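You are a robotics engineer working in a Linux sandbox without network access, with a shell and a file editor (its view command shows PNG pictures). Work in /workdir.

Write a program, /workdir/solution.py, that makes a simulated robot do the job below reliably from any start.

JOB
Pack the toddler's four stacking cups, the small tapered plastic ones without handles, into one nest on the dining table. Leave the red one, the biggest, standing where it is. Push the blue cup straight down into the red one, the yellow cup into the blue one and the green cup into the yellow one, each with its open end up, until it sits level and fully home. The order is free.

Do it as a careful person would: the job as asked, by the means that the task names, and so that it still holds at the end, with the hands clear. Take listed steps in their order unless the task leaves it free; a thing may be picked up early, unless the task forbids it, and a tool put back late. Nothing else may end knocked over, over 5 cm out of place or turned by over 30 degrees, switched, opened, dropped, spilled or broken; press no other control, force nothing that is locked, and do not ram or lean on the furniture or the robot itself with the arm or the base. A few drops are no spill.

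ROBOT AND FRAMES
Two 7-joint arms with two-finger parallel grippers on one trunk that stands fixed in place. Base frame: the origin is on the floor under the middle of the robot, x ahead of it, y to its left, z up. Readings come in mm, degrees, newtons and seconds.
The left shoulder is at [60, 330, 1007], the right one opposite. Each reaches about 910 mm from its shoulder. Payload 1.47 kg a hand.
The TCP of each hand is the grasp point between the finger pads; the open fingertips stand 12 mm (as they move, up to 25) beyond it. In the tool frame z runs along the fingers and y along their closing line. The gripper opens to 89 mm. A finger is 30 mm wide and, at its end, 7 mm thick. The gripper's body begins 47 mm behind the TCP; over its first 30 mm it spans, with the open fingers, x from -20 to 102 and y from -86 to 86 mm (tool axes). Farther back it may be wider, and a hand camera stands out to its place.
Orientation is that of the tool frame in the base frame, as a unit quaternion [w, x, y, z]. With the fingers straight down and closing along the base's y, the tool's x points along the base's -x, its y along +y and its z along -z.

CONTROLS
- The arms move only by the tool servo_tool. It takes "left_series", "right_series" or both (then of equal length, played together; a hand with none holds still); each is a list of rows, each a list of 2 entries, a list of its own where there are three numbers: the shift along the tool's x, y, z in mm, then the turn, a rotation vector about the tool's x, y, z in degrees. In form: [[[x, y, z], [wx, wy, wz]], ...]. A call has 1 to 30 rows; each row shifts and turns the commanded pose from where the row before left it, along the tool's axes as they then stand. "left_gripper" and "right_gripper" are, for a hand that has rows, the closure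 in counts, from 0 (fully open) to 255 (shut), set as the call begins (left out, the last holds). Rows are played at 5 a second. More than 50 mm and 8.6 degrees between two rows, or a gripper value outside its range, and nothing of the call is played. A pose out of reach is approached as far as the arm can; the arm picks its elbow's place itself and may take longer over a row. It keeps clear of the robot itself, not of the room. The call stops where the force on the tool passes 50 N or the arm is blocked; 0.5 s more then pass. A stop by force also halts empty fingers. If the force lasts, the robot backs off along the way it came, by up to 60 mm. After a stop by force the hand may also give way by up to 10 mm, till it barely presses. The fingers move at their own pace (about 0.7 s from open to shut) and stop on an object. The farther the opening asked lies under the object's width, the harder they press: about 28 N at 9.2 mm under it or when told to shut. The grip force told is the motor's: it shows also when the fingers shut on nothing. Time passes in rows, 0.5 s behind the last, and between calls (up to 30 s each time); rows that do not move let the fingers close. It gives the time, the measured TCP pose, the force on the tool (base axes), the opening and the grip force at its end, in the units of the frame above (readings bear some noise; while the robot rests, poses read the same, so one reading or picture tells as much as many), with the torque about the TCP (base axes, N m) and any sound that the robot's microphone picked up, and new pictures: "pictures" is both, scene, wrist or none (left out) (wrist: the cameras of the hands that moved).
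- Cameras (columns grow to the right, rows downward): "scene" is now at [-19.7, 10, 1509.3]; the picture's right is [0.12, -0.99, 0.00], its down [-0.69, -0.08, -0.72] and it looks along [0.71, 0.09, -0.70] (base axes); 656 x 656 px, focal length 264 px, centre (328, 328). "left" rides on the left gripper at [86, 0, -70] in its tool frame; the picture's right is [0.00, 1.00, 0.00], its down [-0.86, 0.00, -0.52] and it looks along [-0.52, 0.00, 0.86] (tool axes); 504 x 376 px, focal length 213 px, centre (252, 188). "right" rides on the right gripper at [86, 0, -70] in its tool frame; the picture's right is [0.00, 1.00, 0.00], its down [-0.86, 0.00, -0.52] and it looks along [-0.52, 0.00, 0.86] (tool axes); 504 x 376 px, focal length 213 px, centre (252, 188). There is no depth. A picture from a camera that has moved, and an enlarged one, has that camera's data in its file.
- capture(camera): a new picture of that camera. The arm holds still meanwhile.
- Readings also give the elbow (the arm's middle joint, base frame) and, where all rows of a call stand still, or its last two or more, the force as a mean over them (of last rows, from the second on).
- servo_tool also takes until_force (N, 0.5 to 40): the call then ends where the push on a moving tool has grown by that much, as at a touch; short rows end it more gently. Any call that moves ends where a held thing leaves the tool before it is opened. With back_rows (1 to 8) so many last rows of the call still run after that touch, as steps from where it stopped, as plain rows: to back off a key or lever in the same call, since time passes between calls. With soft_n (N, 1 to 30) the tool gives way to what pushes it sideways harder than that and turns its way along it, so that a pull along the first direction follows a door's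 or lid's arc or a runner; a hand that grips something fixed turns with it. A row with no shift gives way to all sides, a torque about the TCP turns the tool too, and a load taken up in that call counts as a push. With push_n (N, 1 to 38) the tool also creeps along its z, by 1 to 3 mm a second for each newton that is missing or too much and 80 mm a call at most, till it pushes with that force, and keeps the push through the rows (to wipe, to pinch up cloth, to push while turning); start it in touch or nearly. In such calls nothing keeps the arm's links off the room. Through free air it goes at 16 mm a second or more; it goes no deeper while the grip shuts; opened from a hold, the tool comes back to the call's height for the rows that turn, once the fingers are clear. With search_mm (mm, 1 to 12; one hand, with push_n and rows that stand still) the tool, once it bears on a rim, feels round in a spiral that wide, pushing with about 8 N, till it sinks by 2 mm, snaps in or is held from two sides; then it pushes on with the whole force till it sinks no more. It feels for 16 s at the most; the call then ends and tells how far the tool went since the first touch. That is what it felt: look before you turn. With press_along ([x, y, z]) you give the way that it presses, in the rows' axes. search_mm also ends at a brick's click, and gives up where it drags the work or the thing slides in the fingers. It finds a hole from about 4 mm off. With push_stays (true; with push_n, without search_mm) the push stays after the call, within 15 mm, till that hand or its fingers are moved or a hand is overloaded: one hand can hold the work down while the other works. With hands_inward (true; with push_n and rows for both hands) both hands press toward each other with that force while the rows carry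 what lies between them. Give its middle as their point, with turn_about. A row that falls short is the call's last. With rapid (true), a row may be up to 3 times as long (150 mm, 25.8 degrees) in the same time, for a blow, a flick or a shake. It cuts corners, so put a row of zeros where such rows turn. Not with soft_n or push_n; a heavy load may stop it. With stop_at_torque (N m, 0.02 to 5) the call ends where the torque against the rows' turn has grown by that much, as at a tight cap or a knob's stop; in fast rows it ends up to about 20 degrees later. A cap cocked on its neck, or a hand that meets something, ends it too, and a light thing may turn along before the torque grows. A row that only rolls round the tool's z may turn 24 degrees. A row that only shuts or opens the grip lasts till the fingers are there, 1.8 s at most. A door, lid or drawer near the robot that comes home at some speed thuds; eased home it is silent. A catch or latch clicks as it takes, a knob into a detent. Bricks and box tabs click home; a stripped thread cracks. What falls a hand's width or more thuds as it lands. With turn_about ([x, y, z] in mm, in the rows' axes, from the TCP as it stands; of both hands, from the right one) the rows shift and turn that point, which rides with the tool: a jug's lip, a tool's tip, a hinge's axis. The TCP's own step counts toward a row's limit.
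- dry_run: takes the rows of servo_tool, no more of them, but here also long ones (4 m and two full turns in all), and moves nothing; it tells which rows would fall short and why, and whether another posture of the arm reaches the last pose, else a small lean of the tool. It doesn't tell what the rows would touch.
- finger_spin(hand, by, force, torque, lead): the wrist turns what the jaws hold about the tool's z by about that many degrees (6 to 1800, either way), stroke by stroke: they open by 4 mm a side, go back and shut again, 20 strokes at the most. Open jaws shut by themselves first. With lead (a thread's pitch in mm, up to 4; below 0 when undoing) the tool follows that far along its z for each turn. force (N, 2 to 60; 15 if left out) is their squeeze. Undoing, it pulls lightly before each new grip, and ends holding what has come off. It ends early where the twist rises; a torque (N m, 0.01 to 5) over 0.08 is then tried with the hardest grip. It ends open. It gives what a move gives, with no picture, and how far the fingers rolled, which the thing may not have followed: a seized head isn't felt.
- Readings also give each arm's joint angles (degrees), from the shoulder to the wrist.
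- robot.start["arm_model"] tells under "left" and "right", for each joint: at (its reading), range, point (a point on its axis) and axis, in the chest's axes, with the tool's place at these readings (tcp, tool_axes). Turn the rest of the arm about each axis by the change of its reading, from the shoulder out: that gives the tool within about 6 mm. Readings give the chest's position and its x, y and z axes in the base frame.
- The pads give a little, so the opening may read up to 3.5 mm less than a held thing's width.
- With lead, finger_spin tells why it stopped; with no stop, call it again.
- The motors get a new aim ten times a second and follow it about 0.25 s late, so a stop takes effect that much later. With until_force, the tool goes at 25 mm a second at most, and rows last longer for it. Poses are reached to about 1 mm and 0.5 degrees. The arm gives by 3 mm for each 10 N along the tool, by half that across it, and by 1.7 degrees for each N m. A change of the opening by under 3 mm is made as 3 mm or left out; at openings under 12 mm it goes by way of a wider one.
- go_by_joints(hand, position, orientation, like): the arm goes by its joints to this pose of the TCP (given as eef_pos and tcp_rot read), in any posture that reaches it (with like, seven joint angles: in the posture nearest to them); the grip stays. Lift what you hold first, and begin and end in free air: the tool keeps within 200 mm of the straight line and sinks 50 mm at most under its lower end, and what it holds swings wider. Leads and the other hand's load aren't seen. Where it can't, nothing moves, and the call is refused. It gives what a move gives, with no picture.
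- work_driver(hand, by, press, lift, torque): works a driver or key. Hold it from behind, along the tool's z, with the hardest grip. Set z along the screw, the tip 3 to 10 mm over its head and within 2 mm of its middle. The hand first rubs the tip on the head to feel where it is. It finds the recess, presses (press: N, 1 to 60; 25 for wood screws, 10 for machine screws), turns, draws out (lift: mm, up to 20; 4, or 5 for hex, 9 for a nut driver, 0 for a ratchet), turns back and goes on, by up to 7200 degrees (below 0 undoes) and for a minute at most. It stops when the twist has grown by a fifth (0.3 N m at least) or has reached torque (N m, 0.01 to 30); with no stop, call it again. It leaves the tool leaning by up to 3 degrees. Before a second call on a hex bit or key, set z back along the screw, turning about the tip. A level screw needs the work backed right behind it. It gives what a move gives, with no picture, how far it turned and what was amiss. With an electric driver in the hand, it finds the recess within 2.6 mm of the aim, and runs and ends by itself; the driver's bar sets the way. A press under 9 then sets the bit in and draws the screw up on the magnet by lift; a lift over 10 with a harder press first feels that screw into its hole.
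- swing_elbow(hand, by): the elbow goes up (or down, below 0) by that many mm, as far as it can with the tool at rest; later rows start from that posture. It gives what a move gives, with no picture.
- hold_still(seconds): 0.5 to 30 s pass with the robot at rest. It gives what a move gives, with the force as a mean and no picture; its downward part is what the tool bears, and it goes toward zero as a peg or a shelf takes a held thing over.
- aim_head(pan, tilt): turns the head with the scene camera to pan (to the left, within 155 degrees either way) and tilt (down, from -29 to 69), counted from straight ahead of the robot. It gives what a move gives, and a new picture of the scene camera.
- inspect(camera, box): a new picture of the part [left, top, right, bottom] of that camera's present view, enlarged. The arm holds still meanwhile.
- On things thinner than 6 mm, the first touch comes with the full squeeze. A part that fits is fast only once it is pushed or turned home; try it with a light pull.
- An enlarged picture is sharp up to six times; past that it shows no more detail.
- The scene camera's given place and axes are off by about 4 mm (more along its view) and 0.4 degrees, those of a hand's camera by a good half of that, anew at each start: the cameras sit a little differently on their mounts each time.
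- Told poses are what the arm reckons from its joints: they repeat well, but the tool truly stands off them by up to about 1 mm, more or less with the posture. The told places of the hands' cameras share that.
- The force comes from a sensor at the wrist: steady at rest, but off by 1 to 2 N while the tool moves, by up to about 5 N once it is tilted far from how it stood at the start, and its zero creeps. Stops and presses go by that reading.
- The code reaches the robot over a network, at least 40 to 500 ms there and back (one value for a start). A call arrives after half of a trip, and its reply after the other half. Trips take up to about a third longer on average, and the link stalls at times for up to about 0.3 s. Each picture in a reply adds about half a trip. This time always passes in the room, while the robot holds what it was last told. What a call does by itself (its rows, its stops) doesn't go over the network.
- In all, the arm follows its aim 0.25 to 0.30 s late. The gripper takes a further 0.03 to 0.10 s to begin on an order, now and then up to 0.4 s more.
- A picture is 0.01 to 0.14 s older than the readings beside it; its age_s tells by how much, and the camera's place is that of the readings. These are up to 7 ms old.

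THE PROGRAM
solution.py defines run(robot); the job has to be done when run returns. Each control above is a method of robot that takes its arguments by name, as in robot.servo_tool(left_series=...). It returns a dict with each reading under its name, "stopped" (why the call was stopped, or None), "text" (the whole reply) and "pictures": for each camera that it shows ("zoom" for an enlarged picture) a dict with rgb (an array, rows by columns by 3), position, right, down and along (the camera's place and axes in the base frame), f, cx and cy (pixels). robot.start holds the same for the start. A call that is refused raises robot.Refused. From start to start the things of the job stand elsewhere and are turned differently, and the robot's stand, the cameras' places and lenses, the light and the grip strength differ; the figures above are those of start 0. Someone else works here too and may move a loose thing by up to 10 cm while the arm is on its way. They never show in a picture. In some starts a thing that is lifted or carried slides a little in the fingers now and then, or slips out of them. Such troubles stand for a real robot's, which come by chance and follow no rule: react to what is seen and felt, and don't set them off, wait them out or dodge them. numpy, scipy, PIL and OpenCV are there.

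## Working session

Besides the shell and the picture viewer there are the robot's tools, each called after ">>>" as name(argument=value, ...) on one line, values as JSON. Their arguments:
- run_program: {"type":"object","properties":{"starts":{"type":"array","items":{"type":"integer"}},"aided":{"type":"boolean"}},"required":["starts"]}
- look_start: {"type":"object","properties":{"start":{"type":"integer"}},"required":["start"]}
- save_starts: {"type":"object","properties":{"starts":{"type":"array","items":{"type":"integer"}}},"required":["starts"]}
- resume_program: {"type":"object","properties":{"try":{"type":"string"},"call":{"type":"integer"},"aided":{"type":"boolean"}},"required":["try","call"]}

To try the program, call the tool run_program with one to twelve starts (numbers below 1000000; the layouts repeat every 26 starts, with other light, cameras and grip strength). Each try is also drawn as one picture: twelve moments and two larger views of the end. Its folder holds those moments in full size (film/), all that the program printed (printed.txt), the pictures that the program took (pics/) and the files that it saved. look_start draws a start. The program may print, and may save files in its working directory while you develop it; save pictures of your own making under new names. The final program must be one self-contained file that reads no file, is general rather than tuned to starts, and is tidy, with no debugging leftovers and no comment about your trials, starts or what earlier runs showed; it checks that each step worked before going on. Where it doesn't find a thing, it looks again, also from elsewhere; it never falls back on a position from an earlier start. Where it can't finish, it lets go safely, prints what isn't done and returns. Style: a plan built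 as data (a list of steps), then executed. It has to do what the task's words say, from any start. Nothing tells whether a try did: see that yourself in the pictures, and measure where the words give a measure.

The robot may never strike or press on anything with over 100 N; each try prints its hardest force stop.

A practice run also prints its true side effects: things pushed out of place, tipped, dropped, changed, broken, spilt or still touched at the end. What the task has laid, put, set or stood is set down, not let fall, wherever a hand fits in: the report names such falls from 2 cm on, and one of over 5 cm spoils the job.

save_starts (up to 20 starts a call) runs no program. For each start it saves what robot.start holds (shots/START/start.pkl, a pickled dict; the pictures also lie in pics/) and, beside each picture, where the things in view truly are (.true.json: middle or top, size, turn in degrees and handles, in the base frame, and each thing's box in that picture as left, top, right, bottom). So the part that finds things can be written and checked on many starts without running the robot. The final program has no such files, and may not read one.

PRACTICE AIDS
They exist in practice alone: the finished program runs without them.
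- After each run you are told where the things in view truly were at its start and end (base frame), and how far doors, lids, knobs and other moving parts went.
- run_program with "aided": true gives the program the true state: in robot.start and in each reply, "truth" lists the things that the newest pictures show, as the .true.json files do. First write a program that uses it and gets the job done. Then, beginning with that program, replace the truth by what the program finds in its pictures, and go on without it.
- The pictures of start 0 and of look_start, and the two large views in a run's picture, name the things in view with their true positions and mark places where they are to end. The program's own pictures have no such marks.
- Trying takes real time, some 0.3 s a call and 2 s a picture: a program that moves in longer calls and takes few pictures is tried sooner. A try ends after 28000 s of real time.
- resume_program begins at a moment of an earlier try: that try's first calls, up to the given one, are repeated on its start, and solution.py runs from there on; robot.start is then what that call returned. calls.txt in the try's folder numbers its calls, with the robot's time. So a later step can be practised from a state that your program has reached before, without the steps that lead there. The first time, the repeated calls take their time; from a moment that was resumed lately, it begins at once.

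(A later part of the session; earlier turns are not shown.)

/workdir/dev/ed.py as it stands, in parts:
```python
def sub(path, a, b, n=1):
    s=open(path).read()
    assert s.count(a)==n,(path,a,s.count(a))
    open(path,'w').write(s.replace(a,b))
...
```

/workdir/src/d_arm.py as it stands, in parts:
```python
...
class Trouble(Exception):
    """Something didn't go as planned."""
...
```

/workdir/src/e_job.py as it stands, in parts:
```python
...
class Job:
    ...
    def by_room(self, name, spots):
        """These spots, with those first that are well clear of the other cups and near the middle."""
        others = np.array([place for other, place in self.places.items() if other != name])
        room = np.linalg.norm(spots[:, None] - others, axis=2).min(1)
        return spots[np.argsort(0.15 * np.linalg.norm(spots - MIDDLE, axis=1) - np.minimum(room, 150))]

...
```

```bash
cd /workdir && cat src/d_arm.py && cat dev/build.sh dev/debug.py dev/lg.sh dev/sum.py dev/ed.py
```

```text
# ---------------------------------------------------------------------------- the arms

SHOULDERS = {"left": np.array([60.0, 330.0, 1007.0]), "right": np.array([60.0, -330.0, 1007.0])}
PARKS = {"left": [330.0, 450.0, 1080.0], "right": [330.0, -450.0, 1080.0]}
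PARK_JOINTS = [-10.0, 5.0, 20.0, 120.0, -5.0, 45.0, 5.0]
OPEN = 88.7  # the gripper's widest opening
REACH = 646.0  # the farthest that a wrist gets from its shoulder
TRAVEL = TABLE + 130  # TCP height at which the fingers and a held cup clear the other cups
STILL = [[0.0, 0.0, 0.0], [0.0, 0.0, 0.0]]


class Trouble(Exception):
    """Something didn't go as planned."""


def distance(a, b):
    """The level distance between two points."""
    return float(np.hypot(a[0] - b[0], a[1] - b[1]))


def tool_axes(heading, tilt):
    """Fingers down, leaning by tilt toward the heading, and closing across the heading."""
    return Rotation.from_euler("ZYZ", [heading, 180 - tilt, 180], degrees=True).as_matrix()


def fingertip(opening, x=-15.0):
    """A point between the fingers' ends, in the tool frame; x = -15 is lowest as they lean."""
    return np.array([x, 0.0, np.sqrt(55 ** 2 - (opening / 2 - 8.9) ** 2) - 30])


def hand_points(opening):
    """Points on the outside of the fingers and the gripper's body, in the tool frame."""
    half, end = opening / 2, fingertip(opening)[2]
    sections = [(half + 7, end), (half + 10, end - 20), (half + 26, end - 40), (half + 42, -47)]
    fingers = [(x, side * y, z) for y, z in sections for x in (-17, 17) for side in (1, -1)]
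    return np.array(fingers + [(-20, y, z) for y in range(-80, 81, 40) for z in (-47, -77)])


def stretch(hand, tcp, axes):
    """How far from the shoulder this pose needs the wrist."""
    wrist = tcp - 247 * axes[:, 2] - SHOULDERS[hand]
    along = wrist @ axes[:, 2]
    return np.hypot(along, np.linalg.norm(wrist - along * axes[:, 2]) - 76)


def inward(hand, point):
    """The level direction from a point to the shoulder."""
    return (SHOULDERS[hand] - point) * [1, 1, 0] / distance(SHOULDERS[hand], point)


def within_reach(hand, tcp, axes):
    """This TCP position, drawn level toward the shoulder as far as the reach needs."""
    while stretch(hand, tcp, axes) > REACH - 3 and distance(tcp, SHOULDERS[hand]) > 500:
        tcp = tcp + inward(hand, tcp)
    return tcp


def bearing(hand, point):
    """The heading from the shoulder to a point."""
    return np.degrees(np.arctan2(point[1] - SHOULDERS[hand][1], point[0] - SHOULDERS[hand][0]))


class Arm:
    """One arm. It keeps track of its commanded pose (aim, axes) and checks every move."""

    def __init__(self, robot, hand):
        self.robot, self.hand = robot, hand
        self.mount_errors = []
        self.height_error, self.gauged_at = 0.0, None
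        self.parked = False
        self.held = None
        self.read(robot.start)
        self.aim, self.axes = self.tcp, self.told_axes

    def read(self, reply):
        self.tcp = np.array(reply[f"{self.hand}_eef_pos"], float)
        self.told_axes = Rotation.from_quat(np.roll(reply[f"{self.hand}_tcp_rot"], -1)).as_matrix()
        self.force = np.array(reply[f"{self.hand}_ft_force"], float)
        self.opening = reply[f"{self.hand}_grip_width"]
        self.squeeze = reply[f"{self.hand}_grasp_force"]
        self.reply = reply

    def rows_to(self, aim, axes, step):
        turn = Rotation.from_matrix(self.axes.T @ axes).as_rotvec()
        need = max(np.linalg.norm(aim - self.aim) / step, np.degrees(np.linalg.norm(turn)) / 8)
        count = int(np.clip(np.ceil(need), 1, 27))
        shift = self.axes.T @ (aim - self.aim) / count
        return [[Rotation.from_rotvec(-k * turn / count).apply(shift).tolist(),
                 np.degrees(turn / count).tolist()] for k in range(count)]

    def move(self, aim, axes=None, opening=None, step=45, rest=0, give=8, **options):
        """Go straight to a pose and rest there for some rows; True if a touch ended the move."""
        aim, axes = np.array(aim, float), self.axes if axes is None else axes
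        if aim[2] + (axes @ fingertip(self.opening))[2] < TABLE - give:
            raise Trouble(f"the {self.hand} hand would meet the table")
        if opening is not None:
            options[f"{self.hand}_gripper"] = int(np.clip(round((OPEN - opening) / 0.349), 0, 255))
        rows = self.rows_to(aim, axes, step) + [STILL] * rest
        self.parked = False
        self.read(self.robot.servo_tool(**{f"{self.hand}_series": rows}, **options))
        stopped, too_far = self.reply["stopped"], "out of reach" in self.reply["text"]
        if not stopped and not too_far and np.linalg.norm(self.tcp - aim) > give:
            self.read(self.robot.servo_tool(**{f"{self.hand}_series": [STILL] * 5}, **options))
            stopped = self.reply["stopped"]
        if stopped and "as much as was asked" in stopped:
            self.aim = self.tcp
            return True
        if stopped and "left the tool" in stopped and not self.held:
            self.aim, self.axes = self.tcp, self.told_axes
            return self.move(aim, axes, step=step, rest=rest, give=give, **options)
        if stopped or too_far or np.linalg.norm(self.tcp - aim) > give:
            self.aim, self.axes = self.tcp, self.told_axes
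            raise Trouble(f"the {self.hand} arm didn't arrive: {stopped or 'it fell short'}")
        self.aim, self.axes = aim, axes
        return False

    def reach(self, aim, axes=None, **options):
        """Like move, but only as far out as the arm gets."""
        axes = self.axes if axes is None else axes
        return self.move(within_reach(self.hand, np.array(aim, float), axes), axes, **options)

    def set_fingers(self, opening):
        self.move(self.aim, opening=opening, rest=3)

    def lower(self, height, gently=False):
        """Go straight down to a height or to a touch; True if it touched."""
        step, force = (2, 2) if gently else (10, 4)
        return self.move([*self.aim[:2], height], step=step, until_force=force)

    def rise(self):
        if self.aim[2] < TRAVEL - 1:
            self.reach([*self.aim[:2], TRAVEL])

    def press(self, push):
        """From a touch, press straight down with this force and ease off again.

        The arm bends outward under the load, so its aim goes a little inward.
        """
        start = self.aim
        self.move(start + 2 * UP, rest=2)
        way = 0.28 * inward(self.hand, start) - UP
        try:
            if not self.move(start + (10 + 1.3 * push) * way, step=1.8, give=60, until_force=push):
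                raise Trouble("the push didn't reach its force")
        finally:
            self.move(start + 4 * UP, step=5, give=60)

    def picture(self):
        """The picture of the last move, with the camera's place corrected."""
        picture = dict(self.reply["pictures"][self.hand])
        if self.opening > OPEN - 1 and self.squeeze < 3 and len(self.mount_errors) < 5:
            error = mount_error(picture, self.tcp, self.told_axes)
            self.mount_errors += [] if error is None else [error]
        if self.mount_errors:
            picture["position"] = picture["position"] + self.told_axes @ np.median(self.mount_errors, 0)
        return picture

    def park(self):
        """Go up and back beside the trunk, out of the head camera's view of the table."""
        if self.parked:
            return
        self.rise()
        aim, axes = np.array(PARKS[self.hand]), tool_axes(0, 20)
        if self.tcp[2] < TRAVEL + 60:
            self.move((self.aim + aim) / 2, give=80)
        self.read(self.robot.go_by_joints(
            hand=self.hand, position=aim.tolist(), like=PARK_JOINTS,
            orientation=np.roll(Rotation.from_matrix(axes).as_quat(), 1).tolist()))
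        if self.reply["stopped"] or np.linalg.norm(self.tcp - aim) > 8:
            self.aim, self.axes = self.tcp, self.told_axes
            raise Trouble(f"the {self.hand} arm didn't get out of the way")
        self.aim, self.axes, self.parked = aim, axes, True
cd /workdir; cat src/*.py > solution.py; if [ "$1" != final ]; then cat dev/debug.py >> solution.py; fi; python3 -m py_compile solution.py


# ======== DEBUG WRAPPER
import sys as _sys, traceback as _tb, time as _time
import pickle as _pk
_LAST={}; _SEEN=[]
_LOG=open('log.txt','w'); _print=print
def print(*a):
    _print(*a,file=_LOG,flush=True)
    if str(a[0]).startswith(('Trouble','Not','The ','END')): _print(*a)
class _Proxy:
    def __init__(s, r): s._r=r; s.start=r.start; s.Refused=r.Refused; s.n=0
    def __getattr__(s, k):
        f=getattr(s._r,k)
        def call(**a):
            s.n+=1
            st=[x.name for x in _tb.extract_stack()[:-1] if x.name not in('<module>','run','_run_code','_run_module_as_main','move','_run','call','<lambda>','main','<listcomp>')]
            rep=f(**a)
            h=a.get('hand') or ('left' if 'left_series' in a else 'right' if 'right_series' in a else None)
            o=f"{s.n} {k[:5]} {'.'.join(st[-4:])}"
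            if h:
                o+=f" {h[0]} t{rep['time_s']} {rep[h+'_eef_pos']} F{rep[h+'_ft_force']} w{rep[h+'_grip_width']} g{rep[h+'_grasp_force']}"
                if k=='go_by_joints': o+=f" J{rep[h+'_joint angles']}"
                if rep['stopped']: o+=' TOUCH' if 'as much as was asked' in rep['stopped'] else ' STOP '+rep['stopped']
                ex=[x for x in rep['text'].split('\n') if x.strip() and not x.startswith(('left_','right_','time_s','chest','head','right joints allow','left joints allow')) and 'as much as was asked' not in x]
                if ex: o+=' '+str(ex)[:400]
            print(o)
            if rep.get('truth'):
                _LAST['truth']=rep['truth']
                T={{92:'red',82:'blue',72:'yellow',62:'green'}.get(int(round(max(t['size'])))):t for t in rep['truth'] if t['name']=='stacking cup'}
                print('     TRUE',' '.join(f"{str(n)[0]}{[round(v) for v in t['centre']]}y{int(t['yaw'])}"+(f"T{t['tilt']}" if t['tilt'] else '') for n,t in T.items()))
            return rep
        return call
_run=run
_find=find_cup
def find_cup(picture,names,region):
    p,q=_find(picture,names,region); _SEEN.append((picture,list(names),region,_LAST.get('truth'),p,q)); print('     see',names,None if p is None else p.round(1),round(q,2)); return p,q
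_stance=Job.stance
def run(robot):
    try: _run(_Proxy(robot))
    finally: _pk.dump(_SEEN,open('seen.pkl','wb'))
    print('END'+'')
#!/bin/sh
# lg.sh run from to : compact log
python3 - "$@" <<'PY'
import sys,re
run,a,b=sys.argv[1],int(sys.argv[2]),int(sys.argv[3])
n=0;last=None;out=[]
for l in open(f'/workdir/runs/{run}/log.txt'):
    l=l.rstrip()
    m=re.match(r'(\d+) ',l)
    if m: n=int(m.group(1))
    if not a<=n<=b: continue
    if 'TRUE' in l:
        items=re.findall(r'\w\[[^\]]*\]y-?\d+(?:T[\d.]+)?',l)
        ch=[i for i in items if last is None or i not in last]; last=items
        if ch: out[-1]+='  | '+' '.join(ch).replace(', ',',')
    elif m: out.append(l.replace('servo ','').replace(', ',',')[:135])
    else: out[-1]+='  '+l.strip().replace("'",'')
print('\n'.join(out))
PY
import sys,re,glob
for d in sorted(glob.glob(f'/workdir/runs/{sys.argv[1]}_start*'),key=lambda x:int(x.split('start')[1])):
    L=open(d+'/log.txt').read().split('\n')
    ev=[];n=0
    for l in L:
        m=re.match(r'(\d+) ',l)
        if m: n=int(m.group(1))
        if l.startswith(("seat","pressed","turn","gauge","match","held")): ev.append(l.replace('seat ','').replace('pressed ','P').replace('yellow ','y').replace('green ','g').replace('blue ','b').replace("turn ","t").replace("gauge ","G"))
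        if l.startswith(('Trouble','Not','Note')): ev.append(f'[{n} {l[:70]}]')
        if 'STOP' in l: ev.append(f'<{n} STOP>')
    T=[l for l in L if 'TRUE' in l]
    tl=[(k) for l in T for k in re.findall(r'(\w)\[[^\]]*\]y-?\d+T([\d.]+)',l)]
    mx={}
    for c,t in tl: mx[c]=max(mx.get(c,0),float(t))
    print(d.split('/')[-1],n,' '.join(ev),'| maxtilt',mx,'|',T[-1].strip()[5:].replace(', ',',') if T else '')
def sub(path, a, b, n=1):
    s=open(path).read()
    assert s.count(a)==n,(path,a,s.count(a))
    open(path,'w').write(s.replace(a,b))
def cut(path,a,b,new):
    s=open(path).read()
    i=s.index(a); j=s.index(b,i)
    open(path,'w').write(s[:i]+new+s[j:])
H='src/a_head.py'; B='src/b_see.py'; J='src/e_job.py'; A='src/d_arm.py'
```

```bash
cd /workdir && cat src/e_job.py
```

```text
# ---------------------------------------------------------------------------- the job

FIELD = ((400, -400), (1050, 550))  # the part of the table where cups may stand
SPOTS = np.mgrid[590:801:15.0, -105:346:15.0].reshape(2, -1).T  # where they may be taken
MIDDLE = np.array([635.0, 0.0])  # both hands work upright here
HEAD_VIEWS = [(5, 45), (20, 38), (-12, 52)]  # pan, tilt
LOOKOUTS = [("left", (660, 230, 980)), ("right", (660, -70, 980))]
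CARRY = 17.0  # a cup is carried so far over the table
BERTH = 20.0  # and so far from the other cups
FLOOR = 4.0  # thickness of a cup's floor
FACET = 22.5  # the cups' facets repeat after this turn
TWISTS = [FACET / 2, -FACET / 4, -FACET / 2, FACET / 4]
SLACK = 1.2  # a cup is home when it is felt less than this over its seat
FLOOR_PUSH, RIM_PUSH = 25.0, 15.0

Stance = namedtuple("Stance", "hand tilt headings")


def rim_height(name):
    return TABLE + CUPS[name].height


class Job:
    """What is known about the cups, and the steps that pack them."""

    def __init__(self, robot):
        self.robot = robot
        self.arms = {hand: Arm(robot, hand) for hand in SHOULDERS}
        self.arm = self.arms["left"]
        self.nests = {name: [name] for name in CUPS}  # each standing cup, with those in it
        self.places = {}  # of the standing cups
        self.set_heading = {}  # the hand's heading when it last let go of a cup
        self.bites = {name: cup.bite for name, cup in CUPS.items()}  # deeper after a slip
        self.twists = dict.fromkeys(CUPS, 0)  # how often each cup has been turned in its seat
        self.seats = {}  # for each cup that is home, how far its foot is over the outer one's

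    # ---- finding

    def nest_of(self, name):
        return next(outer for outer, names in self.nests.items() if name in names)

    def sight(self, picture, outer, spread, least):
        """Note where the picture shows this nest, near its known place; False if it doesn't."""
        before = self.places[outer]
        place, quality = find_cup(picture, self.nests[outer], (before - spread, before + spread))
        if quality >= least:
            self.places[outer] = place
        return quality >= least

    def views(self):
        """Pictures of the table: from the head, then from each hand."""
        for pan, tilt in HEAD_VIEWS:
            whole = self.robot.aim_head(pan=pan, tilt=tilt)["pictures"]["scene"]
            corners = project(whole, [(x, y, TABLE + 25) for x in (450, 1050) for y in (-300, 480)])
            corners = np.clip(corners, 0, whole["rgb"].shape[1::-1])
            box = [int(edge) for edge in (*corners.min(0), *corners.max(0))]
            yield self.robot.inspect(camera="scene", box=box)["pictures"]["zoom"]
        for hand, lookout in LOOKOUTS:
            self.use(hand).move(lookout, tool_axes(0, 35), OPEN, rest=1, pictures="wrist")
            yield self.arm.picture()

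    def survey(self):
        """Find out afresh where the cups stand, and which stand in which."""
        for arm in self.arms.values():
            arm.park()
        known, places, nests = self.places, {}, {}
        views, missing = self.views(), list(CUPS)
        while missing:
            name = missing[0]
            regions = [(known[name] - 40, known[name] + 40), FIELD] if name in known else [FIELD]
            views, pictures = tee(views)
            found = next(filter(None, (find_nest(picture, missing, regions) for picture in pictures)), None)
            if not found:
                raise Trouble(f"no upright {name} cup is in sight")
            place, nests[name] = found
            agrees = name in known and distance(known[name], place) < 15
            places[name] = known[name] if agrees else place
            missing = [other for other in missing if other not in nests[name]]
            self.seats.pop(name, None)
        self.places, self.nests = places, nests

    def look(self, outer):
        """Find a nest in the hand's last picture, and its neighbours too; how far it moved."""
        picture, before = self.arm.picture(), self.places[outer]
        for other, place in self.places.items():
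            if other not in (outer, self.arm.held) and distance(place, before) < 150:
                self.sight(picture, other, 30, 0.7)
        least = 0.25 if self.arm.held else 0.6 if len(self.nests[outer]) == 1 else 0.35
        if not self.sight(picture, outer, 140, least):
            raise Trouble(f"the {outer} cup isn't where it was")
        return distance(before, self.places[outer])

    def check_place(self, name, lift):
        """See in the hand's last picture that a cup is at its place, so high over the table."""
        place = self.places[name]
        seen, quality = fit_outline(self.arm.picture(), name, cup_shape(name, UP, TABLE + lift), place)
        print("held", name, lift, None if seen is None else (seen - place).round(1), round(quality, 2))
        if quality < 0.35 or distance(seen, place) > 5:
            raise Trouble(f"the {name} cup has shifted")

    # ---- reaching

    def use(self, hand):
        """Make this hand the working one, with the other out of the way."""
        if hand != self.arm.hand:
            self.arm.park()
            self.arm = self.arms[hand]
        return self.arm

    def crowding(self, tcp, axes, opening):
        """How far the hand comes inside a margin round the cups other than the one under it."""
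        points = tcp + hand_points(opening) @ axes.T
        return max([0.0] + [
            np.minimum(CUPS[name].rim + 10 - np.hypot(*(points[:, :2] - place).T),
                       rim_height(name) + 12 - points[:, 2]).max()
            for name, place in self.places.items()
            if name != self.arm.held and distance(place, tcp) > 30])

    def stance(self, sites, opening, tilts=range(10, 67, 2), swing=0):
        """The best hand and tilt, and a heading for each site (a TCP position); None if none."""
        choices = []
        for hand in SHOULDERS:
            for tilt in tilts:
                best = [self.heading(hand, tilt, np.array(site), opening, swing) for site in sites]
                if None not in best:
                    cost = tilt + sum(cost for cost, _ in best) + 12 * (hand != self.arm.hand)
                    choices.append((cost, Stance(hand, tilt, [heading for _, heading in best])))
        return min(choices)[1] if choices else None

    def heading(self, hand, tilt, site, opening, swing):
        """The cost and value of the best heading at a site; None if it is out of reach."""
        outward, choices = bearing(hand, site), []
        for aside in (0, 12, -12, 25, -25, 40, -40):
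            need = max(stretch(hand, np.array([*site[:2], z]), tool_axes(outward + aside + turn, tilt))
                       for z in (site[2], TRAVEL) for turn in {-swing, swing})
            if need < REACH + 5:
                crowding = self.crowding(site, tool_axes(outward + aside, tilt), opening)
                strain = max(0.0, need - REACH + 14)
                choices.append((2 * crowding + 5 * strain + 0.1 * abs(aside), outward + aside))
            if not choices or crowding == 0:
                break
        if choices:
            cost, heading = min(choices)
            return cost + 0.02 * distance(site, SHOULDERS[hand]), heading
        return None

    def approach(self, outer, choose):
        """Hover over a nest, in the stance that choose() gives, till it is seen to stay put."""
        stance, chosen_for = None, None
        for _ in range(8):
            place = self.places[outer]
            if stance is None or distance(place, chosen_for) > 4:
                stance, chosen_for = choose(), place
                if stance is None:
                    raise Trouble(f"the {outer} cup is out of reach")
            arm, axes = self.use(stance.hand), tool_axes(stance.headings[0], stance.tilt)
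            arm.rise()
            arm.reach([*place, TRAVEL], axes, opening=OPEN, rest=2, pictures="wrist")
            if self.look(outer) < 3:
                return stance
        raise Trouble(f"the {outer} cup keeps moving")

    # ---- carrying

    def grip_pose(self, name, place, lift, axes):
        """Where the TCP is when it holds a cup by the rim, so high over this place on the table."""
        width = 2 * CUPS[name].rim
        pad, tip = axes @ (fingertip(width, -4.5) - [0, 0, 11.5]), axes @ fingertip(width - 3)
        return np.array([*(place - pad[:2]), rim_height(name) + lift - self.bites[name] - tip[2]])

    def holds(self):
        width = 2 * CUPS[self.arm.held].rim
        return self.arm.squeeze > 5 and width - 8 < self.arm.opening < width + 3

    def check_hold(self):
        if not self.holds():
            raise Trouble(f"the {self.arm.held} cup isn't in the fingers")

    def carry(self, place, lift, axes=None, **options):
        """Move the held cup straight to a place, with its foot so high over the table."""
        arm = self.arm
        axes = arm.axes if axes is None else axes
        arm.reach(self.grip_pose(arm.held, place, lift, axes), axes, step=20, **options)
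        self.check_hold()

    def reach_down(self, name, grip, opening):
        """Lower the fingers to a TCP position, watching the cup there; False if they meet something."""
        arm = self.arm
        arm.reach([*grip[:2], TRAVEL], opening=opening, rest=1)
        for height in (20, 0):
            if arm.reach(grip + height * UP, step=10, rest=1, until_force=3, pictures="wrist"):
                arm.rise()
                return False
            self.check_place(name, 0)
        return True

    def by_room(self, name, spots):
        """These spots, with those first that are well clear of the other cups and near the middle."""
        others = np.array([place for other, place in self.places.items() if other != name])
        room = np.linalg.norm(spots[:, None] - others, axis=2).min(1)
        return spots[np.argsort(0.15 * np.linalg.norm(spots - MIDDLE, axis=1) - np.minimum(room, 150))]

    def stretched_to(self, name):
        """The stance that gets closest to a far cup."""
        hand = min(SHOULDERS, key=lambda hand: distance(SHOULDERS[hand], self.places[name]))
        return Stance(hand, 60, [bearing(hand, self.places[name])])

    def slide_clear(self, name):
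        """Pinch the wall of a far or hemmed-in cup, and slide it toward the middle of the table."""
        arm, place = self.arm, self.places[name]
        farthest = max(distance(place, SHOULDERS[arm.hand]) - 40, 780)
        ends = [spot for spot in place + 60 * SPOKES
                if spot[0] >= min(SPOTS[0, 0], place[0]) and distance(spot, SHOULDERS[arm.hand]) < farthest]
        end = self.by_room(name, np.array(ends))[0]
        sides = [place + way * (CUPS[name].rim - 2) * arm.axes[:2, 1] for way in (1, -1)]
        for side in sorted(sides, key=lambda side: distance(side, MIDDLE)):
            grip = [*side, rim_height(name) - 8] - arm.axes @ fingertip(26)
            if (distance(within_reach(arm.hand, grip, arm.axes), grip) < 20
                    and self.reach_down(name, grip, 26)):
                try:
                    arm.set_fingers(0)
                    arm.reach(arm.aim + [*(end - place), 0], step=5, until_force=8)
                finally:
                    arm.set_fingers(26)
                self.places[name] = end
                return
        raise Trouble(f"the fingers can't get at the {name} cup")

    def pick(self, name, goal):
        """Lift a cup by its rim, in a stance that also serves at the place goal() gives."""
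        width = 2 * CUPS[name].rim
        opening = min(width + 14, OPEN)

        def choose():
            sites = [(*self.places[name], rim_height(name)), (*goal(), rim_height(name) + 10)]
            return self.stance(sites, opening) or self.stretched_to(name)

        for _ in range(4):
            stance = self.approach(name, choose)
            grip = self.grip_pose(name, self.places[name], 0, self.arm.axes)
            if len(stance.headings) == 2 and self.reach_down(name, grip, opening):
                self.arm.held = name
                self.arm.set_fingers(width - 15)
                self.check_hold()
                self.carry(self.places[name], CARRY)
                return stance
            self.slide_clear(name)
        raise Trouble(f"the {name} cup can't be taken")

    def gets_to(self, place, lift, axes):
        """Whether the hand can hold its cup so high over a place."""
        arm = self.arm
        return stretch(arm.hand, self.grip_pose(arm.held, place, lift, axes), axes) < REACH - 3

    def route(self, ends, tilt):
        """The held cup's shortest way to one of the ends: a bend, the end, and if it is clear."""
        name, hand = self.arm.held, self.arm.hand
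        start = self.places[name]
        bends = [spot for spot in SPOTS if self.gets_to(spot, CARRY, tool_axes(bearing(hand, spot), tilt))]
        ways = np.array([(start, bend, end) for end in ends for bend in (start, *bends)])
        points = np.linspace(ways[:, :-1], ways[:, 1:], 40)
        clear = np.ones(len(ways), bool)
        for other, place in self.places.items():
            if other != name:
                need = min(CUPS[name].rim + CUPS[other].rim + BERTH, distance(place, start) - 1)
                clear &= np.linalg.norm(points - place, axis=3).min((0, 2)) > need
        length = np.linalg.norm(np.diff(ways, axis=1), axis=2).sum(1)
        best = np.lexsort([length.round(), ~clear])[0]
        return ways[best, 1], ways[best, 2], clear[best]

    def convey(self, ends, stance):
        """Carry the held cup to one of these places: low round the others, or else over them."""
        name, arm = self.arm.held, self.arm
        bend, end, clear = self.route(ends, stance.tilt)
        print("route", bend, end.round(), clear)
        lift = CARRY if clear else CUPS["red"].height + BERTH
        if not clear:
            self.carry(self.places[name], lift)
        elif distance(bend, self.places[name]) > 0:
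            self.carry(bend, lift, tool_axes(bearing(arm.hand, bend), stance.tilt))
        self.carry(end, lift, tool_axes(stance.headings[1], stance.tilt), rest=2, pictures="wrist")
        self.places[name] = end
        self.check_place(name, lift)

    def let_go(self):
        name, self.arm.held = self.arm.held, None
        self.arm.move(self.arm.aim + 0.5 * UP, opening=2 * CUPS[name].rim + 6.7, rest=3)

    def set_down(self):
        """Stand the held cup on the table, at the last bare place that it was over."""
        name, arm = self.arm.held, self.arm
        grip = self.grip_pose(name, self.places[name], 0, arm.axes)
        if distance(grip, arm.aim) > 10:
            arm.rise()
            arm.move([*grip[:2], TRAVEL], step=20)
        if not arm.lower(grip[2] + 8):
            arm.lower(grip[2] - 6, gently=True)
        self.let_go()
        arm.rise()

    def serves(self, name, place):
        """Whether a hand can reach down into a cup at this place, and carry between it and the others."""
        here = (*place, rim_height(name))
        return self.floor_stance(place, 10) and all(
            self.stance([here, (*there, rim_height(name))], OPEN, range(10, 63, 4))
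            for other, there in self.places.items() if other != name)

    def bring_near(self, name):
        """Move a cup to where it can be filled and pressed, unless it stands at such a place."""
        if name not in self.nests or self.serves(name, self.places[name]):
            return
        spots = self.by_room(name, SPOTS)[:30]
        spot = next((spot for spot in spots if self.serves(name, spot)), spots[0])
        if distance(spot, self.places[name]) < 30:
            return
        self.convey([spot], self.pick(name, lambda: spot))
        self.set_down()

    def places_beside(self, nest, stance):
        """Places for the held cup, over the table, from where its hand's camera sees this nest."""
        heading, gap = stance.headings[1], CUPS[self.arm.held].rim + CUPS[nest].rim + BERTH + 4
        sides = np.radians(heading + np.arange(80, 281, 10))
        axes = tool_axes(heading, stance.tilt)
        places = [place for place in self.places[nest] + gap * np.column_stack([np.cos(sides), np.sin(sides)])
                  if self.gets_to(place, 0, axes) and self.gets_to(place, 80, axes)]
        if not places:
            raise Trouble(f"the {nest} cup is out of reach")
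        least = min(SPOTS[0, 0], max(place[0] for place in places))
        return [place for place in places if place[0] >= least]

    def match_facets(self, nest, stance):
        """Turn the held cup, inside a nest, till its facets match the outer cup's; the heading.

        It is let down lightly at several turns, and fits half a facet from where it rides highest.
        """
        arm, place = self.arm, self.places[nest]
        lift = CUPS[arm.held].seat + RIDE + 4
        turns, heights = FACET * (np.arange(6) - 2.5) / 6, []
        if arm.lower(self.grip_pose(arm.held, place, lift + 4, arm.axes)[2]):
            raise Trouble(f"the {arm.held} cup didn't go into the {nest} one")
        for turn in turns:
            self.carry(place, lift, tool_axes(stance.headings[1] + turn, stance.tilt))
            free = arm.aim
            if not arm.move(free - 14 * UP, step=1, until_force=1.3):
                raise Trouble(f"the {nest} cup wasn't there to take the {arm.held} one")
            heights.append(arm.tcp[2])
            arm.move(free, step=10)
        highest = np.angle(np.dot(heights, np.exp(2j * np.pi * turns / FACET))) / (2 * np.pi) * FACET
        heading = stance.headings[1] + highest % FACET - FACET / 2
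        print("match", (np.array(heights) - free[2] + 12).round(1).tolist(), round(heading - stance.headings[1], 1))
        self.carry(place, lift, tool_axes(heading, stance.tilt))
        return heading

    def put_into(self, name, outer):
        """Lower a cup into the next bigger one till the fingers meet the nest's rim."""
        if name not in self.nests:
            return
        nest = self.nest_of(outer)
        stance = self.pick(name, lambda: self.places[nest])
        self.convey(self.places_beside(nest, stance), stance)
        arm = self.arm
        if self.look(nest) > 4:
            arm.move(arm.aim, rest=3, pictures="wrist")
            if self.look(nest) > 3:
                raise Trouble(f"the {nest} cup is moving")
        for place, over in ((name, BERTH), (nest, BERTH), (nest, 8)):
            self.carry(self.places[place], CUPS[nest].height + over)
        if distance(arm.aim, self.grip_pose(name, self.places[nest], 0, arm.axes)) > 3:
            raise Trouble(f"the {nest} cup is out of reach")
        heading = self.match_facets(nest, stance) if outer == "red" else stance.headings[1]
        on_rim = rim_height(nest) - (arm.axes @ fingertip(arm.opening))[2]
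        if arm.lower(on_rim + 5):
            raise Trouble(f"the {name} cup didn't go into the {outer} one")
        self.check_hold()
        if not arm.lower(on_rim - 5, gently=True):
            raise Trouble(f"the {outer} cup wasn't there to take the {name} one")
        self.let_go()
        self.nests[nest] += self.nests.pop(name)
        del self.places[name]
        self.set_heading[name] = heading
        arm.rise()

    # ---- seating

    def floor_stance(self, place, most_tilt):
        return self.stance([(*place, TABLE + 30)], 0, range(0, most_tilt + 1, 2))

    def shut_tips_at(self, point):
        """The TCP position at which the shut fingers stand on this point."""
        axes = self.arm.axes
        tcp = point - axes @ fingertip(0, -17 * abs(axes[2, 0]))
        return np.array([*tcp[:2], point[2] + self.arm.height_error - (axes @ fingertip(0))[2]])

    def feel(self, point, spread):
        """Rest the shut fingertips on what is up to spread over this point; how far over it is."""
        arm, tcp = self.arm, self.shut_tips_at(point)
        top = tcp[2] + spread + 3
        if arm.aim[2] > top + 3:
            arm.move([*tcp[:2], arm.aim[2]], opening=0, rest=3)
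            if arm.lower(top):
                raise Trouble("the fingers met something too soon")
        if not arm.lower(tcp[2] - 4, gently=True):
            raise Trouble("the fingers felt nothing")
        return arm.tcp[2] - tcp[2]

    def gauge(self, nest):
        """Touch the bare table near a nest, to know exactly how high the fingertips are there."""
        arm, place = self.arm, self.places[nest]
        if arm.gauged_at is not None and distance(arm.gauged_at, place) < 50:
            return
        for spot in sorted(SPOTS, key=lambda spot: distance(spot, place)):
            point = np.array([*spot, TABLE])
            tcp = self.shut_tips_at(point)
            if (all(distance(spot, other) > 75 for other in self.places.values())
                    and not self.crowding(tcp, arm.axes, 0) and stretch(arm.hand, tcp, arm.axes) < REACH - 10):
                arm.height_error += self.feel(point, 2)
                print("gauge", arm.hand, spot, round(arm.height_error, 1))
                arm.gauged_at = place
                arm.rise()
                return

    def push_points(self, name):
        """Hover over a nested cup; where to push it, at their height if it stood on the table.

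        That is its floor, or both sides of its rim if it is filled or in the red cup, which
        may stand too far off to reach down into.
        """
        nest, cup = self.nest_of(name), CUPS[name]
        if name == self.nests[nest][-1] and nest != "red":
            self.approach(nest, lambda: self.floor_stance(self.places[nest], 20))
            return [np.array([*self.places[nest], TABLE + FLOOR])], FLOOR_PUSH
        self.approach(nest, lambda: self.stance([(*self.places[nest], rim_height(name) + 20)], 0))
        middle, side = np.array([*self.places[nest], rim_height(name) - 1]), self.arm.axes[:, 1]
        return [middle + way * (cup.rim - 4.5) * side for way in (1, -1)], RIM_PUSH

    def twist(self, name, proud, turn):
        """Take what sticks out of the nest, lift it free, turn it and let it slide back.

        The outer cup may cling to it, so it first hangs just over the table till that has let
        go. Gives False if nothing sticks out.
        """
        nest = self.nest_of(name)
        outer, widest = ("red", "blue") if name == "blue" else ("blue", "yellow")
        stance = self.approach(nest, lambda: self.stance(
            [(*self.places[nest], rim_height(nest) + 12)], OPEN, range(20, 67, 2), swing=17))
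        arm, middle = self.arm, stance.headings[0] - turn / 2
        heading = middle + (self.set_heading.get(name, 0) - middle + FACET / 2) % FACET - FACET / 2
        level = rim_height(outer) + self.seats.get(outer, 0.0) + arm.height_error + 0.3
        width, wide = 2 * CUPS[name].rim, 2 * CUPS[widest].rim + 6.7
        before, after = tool_axes(heading, stance.tilt), tool_axes(heading + turn, stance.tilt)
        grip, release = ([*self.places[nest], level] - axes @ fingertip(width - 3) for axes in (before, after))
        arm.reach([*grip[:2], TRAVEL], before, opening=wide, rest=1)
        sticks_out = arm.reach(grip + 8 * UP, step=10, until_force=3) or arm.lower(grip[2], gently=True)
        if not sticks_out:
            try:
                arm.set_fingers(width - 9)
                sticks_out = arm.squeeze > 5
                if sticks_out:
                    lift = max(13 - proud, 5) * UP
                    arm.move(grip + 4 * UP)
                    self.robot.hold_still(seconds=min(12 + 4 * self.twists[name], 30))
                    arm.move(grip + lift)
                    arm.move(release + lift, after)
                    self.set_heading[name] = heading + turn
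            finally:
                arm.set_fingers(wide)
        arm.rise()
        return sticks_out

    def press_down(self, name, seat):
        """Press a cup while that gets it deeper, unless it rides high; how far it is over its seat."""
        points, push = self.push_points(name)
        self.gauge(self.nest_of(name))
        before, proud = np.inf, RIDE
        while SLACK / 2 < proud < before - 0.3:
            felt = []
            for point in points:
                height = self.feel(point + seat * UP, RIDE)
                print("seat", name, round(height, 1))
                if height > RIDE / 2:
                    self.arm.rise()
                    return height
                self.arm.press(push)
                felt.append(self.feel(point + seat * UP, RIDE))
                print("pressed", name, round(felt[-1], 1))
                self.arm.rise()
            before, proud = proud, max(felt)
        return proud

    def push_home(self, name):
        """Press a cup home; while it rides on the outer one's facets, turn it and press again.

        A small excess that stays the same however the cup is turned is the feeling's error.
        """
        names = self.nests[self.nest_of(name)]
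        under = names[1:names.index(name)]
        if name in self.seats or not set(under) <= set(self.seats):
            return
        seat, sunk = sum(self.seats[other] for other in under) + CUPS[name].seat, False
        for turn in [*TWISTS, None]:
            proud = self.press_down(name, seat)
            if proud < (RIDE / 2 if sunk else SLACK + 0.15 * min(self.twists[name], 8)):
                self.seats[name] = CUPS[name].seat + proud
                return
            if turn:
                print("turn", turn)
                sunk = not self.twist(name, proud, turn)
                self.twists[name] += 1
        raise Trouble(f"the {name} cup won't go home")

    def undone(self):
        return [f"the {name} cup isn't pressed home" for name in list(CUPS)[1:] if name not in self.seats]

    def recover(self):
        """Set down what the hand still holds, and raise the hand."""
        arm = self.arm
        for _ in range(3):
            try:
                if arm.held and self.holds():
                    self.set_down()
                elif arm.held:
                    self.bites[arm.held] = min(self.bites[arm.held] + 1.5, 16)
                    for name in self.nests[arm.held]:
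                        self.seats.pop(name, None)
                    self.let_go()
                arm.rise()
                return
            except (Trouble, self.robot.Refused) as trouble:
                print(f"Trouble: {trouble}.")


Step = namedtuple("Step", "action cups")
PLAN = [
    Step(Job.survey, ()),
    Step(Job.bring_near, ("blue",)),
    Step(Job.put_into, ("yellow", "blue")),
    Step(Job.push_home, ("yellow",)),
    Step(Job.put_into, ("green", "yellow")),
    Step(Job.push_home, ("green",)),
    Step(Job.put_into, ("blue", "red")),
    Step(Job.push_home, ("blue",)),
    Step(Job.survey, ()),
]
ROUNDS = 10  # after a trouble the plan is gone through again; each step skips what is done


def run(robot):
    job = Job(robot)
    for _ in range(ROUNDS):
        try:
            for step in PLAN:
                step.action(job, *step.cups)
            if not job.undone():
                print("The four cups are nested and pressed home.")
                return
        except (Trouble, robot.Refused) as trouble:
            print(f"Trouble: {trouble}.")
            job.recover()
    print(f"Not done: {', '.join(job.undone()) or 'the finished nest could not be checked'}.")
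```

```bash
cd /workdir && cp -r src old/src_062b && python3 - <<'EOF'
import sys; sys.path.insert(0,'dev')
from ed import *
sub(J,'''        end = self.by_room(name, np.array(ends))[0]
''','''        if not ends:
            raise Trouble(f"there is nowhere to slide the {name} cup to")
        end = self.by_room(name, np.array(ends))[0]
''')
EOF
sh dev/build.sh && echo ok
```

```text
ok
```

>>> run_program(starts=[90,104,105,106,107,108,109,110,111,112,113,114], aided=true)

```text
start 90: the program ran to its end; ended at 217 s after 118 calls; force stops 0; side effects: none; picture: runs/063_start90/film.png
truly, at the start (base frame, mm): stacking cup middle [723.0, -49.0, 775.0], turned -90.0 degrees; stacking cup middle [837.0, 60.0, 778.0], turned -106.0 degrees; stacking cup middle [660.0, 254.0, 772.0], turned 140.0 degrees; stacking cup middle [805.0, 264.0, 769.0], turned -21.0 degrees
truly, at the end (base frame, mm): stacking cup middle [836.0, 58.0, 783.0], turned -70.0 degrees; stacking cup middle [836.0, 58.0, 778.0], turned -105.0 degrees; stacking cup middle [836.0, 58.0, 786.0], turned 145.0 degrees; stacking cup middle [836.0, 58.0, 787.0], turned -25.0 degrees
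truly, parts that move: lunch box lid turns from 0 (shut) to 130 (open) degrees: -0 at the start, -0 to -0 on the way, -0 at the end
The four cups are nested and pressed home.
END

start 104: the program ran to its end; ended at 433 s after 186 calls; force stops 0; side effects: none; picture: runs/063_start104/film.png
truly, at the start (base frame, mm): stacking cup middle [603.0, -15.0, 775.0], turned -27.0 degrees; stacking cup middle [784.0, -85.0, 778.0], turned -2.0 degrees; stacking cup middle [886.0, 173.0, 772.0], turned 150.0 degrees; stacking cup middle [734.0, 30.0, 769.0], turned -2.0 degrees
truly, at the end (base frame, mm): stacking cup middle [784.0, -85.0, 783.0], turned -37.0 degrees; stacking cup middle [784.0, -85.0, 778.0], turned -2.0 degrees; stacking cup middle [784.0, -85.0, 786.0], turned 108.0 degrees; stacking cup middle [784.0, -85.0, 788.0], turned -62.0 degrees
truly, parts that move: lunch box lid turns from 0 (shut) to 130 (open) degrees: -0 at the start, -0 to -0 on the way, -0 at the end
Trouble: the green cup didn't go into the yellow one.
The four cups are nested and pressed home.
END

start 105: the program ran to its end; ended at 251 s after 142 calls; force stops 0; side effects: none; picture: runs/063_start105/film.png
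truly, at the start (base frame, mm): stacking cup middle [703.0, -46.0, 775.0], turned 7.0 degrees; stacking cup middle [783.0, 71.0, 778.0], turned -10.0 degrees; stacking cup middle [635.0, 255.0, 772.0], turned -102.0 degrees; stacking cup middle [601.0, -36.0, 769.0], turned 112.0 degrees
truly, at the end (base frame, mm): stacking cup middle [783.0, 70.0, 783.0], turned 5.0 degrees; stacking cup middle [783.0, 70.0, 778.0], turned -4.0 degrees; stacking cup middle [783.0, 70.0, 786.0], turned -139.0 degrees; stacking cup middle [783.0, 70.0, 787.0], turned 120.0 degrees
truly, parts that move: lunch box lid turns from 0 (shut) to 130 (open) degrees: -0 at the start, -0 to -0 on the way, -0 at the end
Trouble: the left arm didn't arrive: stopped in row 13 (left hand): the held thing left the tool; the commanded pose is now the measured one.
The four cups are nested and pressed home.
END

start 106: the program ran to its end; ended at 286 s after 160 calls; force stops 0; side effects: none; picture: runs/063_start106/film.png
truly, at the start (base frame, mm): stacking cup middle [652.0, -106.0, 775.0], turned 171.0 degrees; stacking cup middle [820.0, -30.0, 778.0], turned -87.0 degrees; stacking cup middle [874.0, 214.0, 772.0], turned 144.0 degrees; stacking cup middle [620.0, 100.0, 769.0], turned 158.0 degrees
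truly, at the end (base frame, mm): stacking cup middle [820.0, -30.0, 783.0], turned -170.0 degrees; stacking cup middle [820.0, -30.0, 778.0], turned -90.0 degrees; stacking cup middle [820.0, -30.0, 786.0], turned 135.0 degrees; stacking cup middle [820.0, -30.0, 788.0], turned 100.0 degrees
truly, parts that move: lunch box lid turns from 0 (shut) to 130 (open) degrees: -0 at the start, -0 to -0 on the way, -0 at the end
Trouble: the blue cup is moving.
The four cups are nested and pressed home.
END

start 107: the program ran to its end; ended at 251 s after 137 calls; force stops 0; side effects: none; picture: runs/063_start107/film.png
truly, at the start (base frame, mm): stacking cup middle [894.0, 67.0, 775.0], turned 37.0 degrees; stacking cup middle [613.0, 217.0, 778.0], turned -14.0 degrees; stacking cup middle [924.0, 193.0, 772.0], turned -75.0 degrees; stacking cup middle [755.0, 167.0, 769.0], turned 157.0 degrees
truly, at the end (base frame, mm): stacking cup middle [613.0, 216.0, 783.0], turned 43.0 degrees; stacking cup middle [613.0, 216.0, 778.0], turned -12.0 degrees; stacking cup middle [613.0, 216.0, 786.0], turned -82.0 degrees; stacking cup middle [613.0, 216.0, 788.0], turned 133.0 degrees
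truly, parts that move: lunch box lid turns from 0 (shut) to 130 (open) degrees: -0 at the start, -0 to -0 on the way, -0 at the end
Trouble: the green cup has shifted.
The four cups are nested and pressed home.
END

start 108: the program ran to its end; ended at 278 s after 156 calls; force stops 0; side effects: none; picture: runs/063_start108/film.png
truly, at the start (base frame, mm): stacking cup middle [597.0, 41.0, 775.0], turned 14.0 degrees; stacking cup middle [841.0, -2.0, 778.0], turned -111.0 degrees; stacking cup middle [648.0, 195.0, 772.0], turned 76.0 degrees; stacking cup middle [543.0, 187.0, 769.0], turned -78.0 degrees
truly, at the end (base frame, mm): stacking cup middle [840.0, 2.0, 783.0], turned 27.0 degrees; stacking cup middle [840.0, 2.0, 778.0], turned -118.0 degrees; stacking cup middle [840.0, 2.0, 786.0], turned 81.0 degrees; stacking cup middle [840.0, 2.0, 787.0], turned -88.0 degrees
truly, parts that move: lunch box lid turns from 0 (shut) to 130 (open) degrees: -0 at the start, -0 to -0 on the way, -0 at the end
The four cups are nested and pressed home.
END

start 109: the program ran to its end; ended at 313 s after 174 calls; force stops 0; side effects: none; picture: runs/063_start109/film.png
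truly, at the start (base frame, mm): stacking cup middle [640.0, -27.0, 775.0], turned -142.0 degrees; stacking cup middle [805.0, 95.0, 778.0], turned 140.0 degrees; stacking cup middle [590.0, 356.0, 772.0], turned -114.0 degrees; stacking cup middle [652.0, 202.0, 769.0], turned 103.0 degrees
truly, at the end (base frame, mm): stacking cup middle [810.0, 94.0, 783.0], turned -119.0 degrees; stacking cup middle [810.0, 94.0, 778.0], turned 141.0 degrees; stacking cup middle [810.0, 94.0, 786.0], turned -129.0 degrees; stacking cup middle [810.0, 94.0, 787.0], turned 106.0 degrees
truly, parts that move: lunch box lid turns from 0 (shut) to 130 (open) degrees: -0 at the start, -0 to -0 on the way, -0 at the end
Trouble: the yellow cup has shifted.
Trouble: the blue cup isn't in the fingers.
The four cups are nested and pressed home.
END

start 110: the program ran to its end; ended at 344 s after 154 calls; force stops 0; side effects: none; picture: runs/063_start110/film.png
truly, at the start (base frame, mm): stacking cup middle [586.0, -60.0, 775.0], turned 18.0 degrees; stacking cup middle [812.0, 10.0, 778.0], turned -79.0 degrees; stacking cup middle [730.0, 144.0, 772.0], turned 112.0 degrees; stacking cup middle [744.0, -121.0, 769.0], turned -137.0 degrees
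truly, at the end (base frame, mm): stacking cup middle [811.0, 14.0, 783.0], turned 20.0 degrees; stacking cup middle [811.0, 14.0, 778.0], turned -79.0 degrees; stacking cup middle [811.0, 14.0, 786.0], turned 101.0 degrees; stacking cup middle [811.0, 14.0, 787.0], turned -135.0 degrees
truly, parts that move: lunch box lid turns from 0 (shut) to 130 (open) degrees: -0 at the start, -0 to -0 on the way, -0 at the end
The four cups are nested and pressed home.
END

start 111: the program ran to its end; ended at 275 s after 145 calls; force stops 0; side effects: none; picture: runs/063_start111/film.png
truly, at the start (base frame, mm): stacking cup middle [829.0, 70.0, 775.0], turned -118.0 degrees; stacking cup middle [839.0, -54.0, 778.0], turned -93.0 degrees; stacking cup middle [665.0, 114.0, 772.0], turned -30.0 degrees; stacking cup middle [530.0, 46.0, 769.0], turned -80.0 degrees
truly, at the end (base frame, mm): stacking cup middle [838.0, -54.0, 783.0], turned -147.0 degrees; stacking cup middle [838.0, -54.0, 778.0], turned -92.0 degrees; stacking cup middle [838.0, -54.0, 786.0], turned -47.0 degrees; stacking cup middle [838.0, -54.0, 787.0], turned -102.0 degrees
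truly, parts that move: lunch box lid turns from 0 (shut) to 130 (open) degrees: -0 at the start, -0 to -0 on the way, -0 at the end
The four cups are nested and pressed home.
END

start 112: the program ran to its end; ended at 341 s after 170 calls; force stops 0; side effects: none; picture: runs/063_start112/film.png
truly, at the start (base frame, mm): stacking cup middle [756.0, -91.0, 775.0], turned -28.0 degrees; stacking cup middle [738.0, 174.0, 778.0], turned 164.0 degrees; stacking cup middle [883.0, 225.0, 772.0], turned -132.0 degrees; stacking cup middle [584.0, -131.0, 769.0], turned -78.0 degrees
truly, at the end (base frame, mm): stacking cup middle [738.0, 173.0, 783.0], turned -21.0 degrees; stacking cup middle [738.0, 173.0, 778.0], turned 169.0 degrees; stacking cup middle [738.0, 173.0, 786.0], turned -146.0 degrees; stacking cup middle [738.0, 173.0, 788.0], turned -91.0 degrees
truly, parts that move: lunch box lid turns from 0 (shut) to 130 (open) degrees: -0 at the start, -0 to -0 on the way, -0 at the end
The four cups are nested and pressed home.
END

start 113: the program ran to its end; ended at 275 s after 128 calls; force stops 0; side effects: none; picture: runs/063_start113/film.png
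truly, at the start (base frame, mm): stacking cup middle [762.0, -39.0, 775.0], turned -19.0 degrees; stacking cup middle [616.0, 155.0, 778.0], turned -82.0 degrees; stacking cup middle [762.0, 226.0, 772.0], turned -127.0 degrees; stacking cup middle [552.0, -22.0, 769.0], turned -94.0 degrees
truly, at the end (base frame, mm): stacking cup middle [616.0, 155.0, 783.0], turned -2.0 degrees; stacking cup middle [616.0, 155.0, 778.0], turned -82.0 degrees; stacking cup middle [616.0, 155.0, 786.0], turned -127.0 degrees; stacking cup middle [616.0, 155.0, 788.0], turned -72.0 degrees
truly, parts that move: lunch box lid turns from 0 (shut) to 130 (open) degrees: -0 at the start, -0 to -0 on the way, -0 at the end
Trouble: the green cup has shifted.
The four cups are nested and pressed home.
END

start 114: the program ran to its end; ended at 439 s after 211 calls; force stops 0; side effects: none; picture: runs/063_start114/film.png
truly, at the start (base frame, mm): stacking cup middle [859.0, -69.0, 775.0], turned 89.0 degrees; stacking cup middle [601.0, 9.0, 778.0], turned 41.0 degrees; stacking cup middle [880.0, 218.0, 772.0], turned 128.0 degrees; stacking cup middle [770.0, 201.0, 769.0], turned 8.0 degrees
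truly, at the end (base frame, mm): stacking cup middle [604.0, 9.0, 783.0], turned 86.0 degrees; stacking cup middle [604.0, 9.0, 778.0], turned 31.0 degrees; stacking cup middle [604.0, 9.0, 786.0], turned 96.0 degrees; stacking cup middle [604.0, 9.0, 788.0], turned -4.0 degrees
truly, parts that move: lunch box lid turns from 0 (shut) to 130 (open) degrees: -0 at the start, -0 to -0 on the way, -0 at the end
Trouble: the yellow cup has shifted.
Trouble: the left arm didn't arrive: stopped in row 1 (left hand): the held thing left the tool; the commanded pose is now the measured one.
The four cups are nested and pressed home.
END
```

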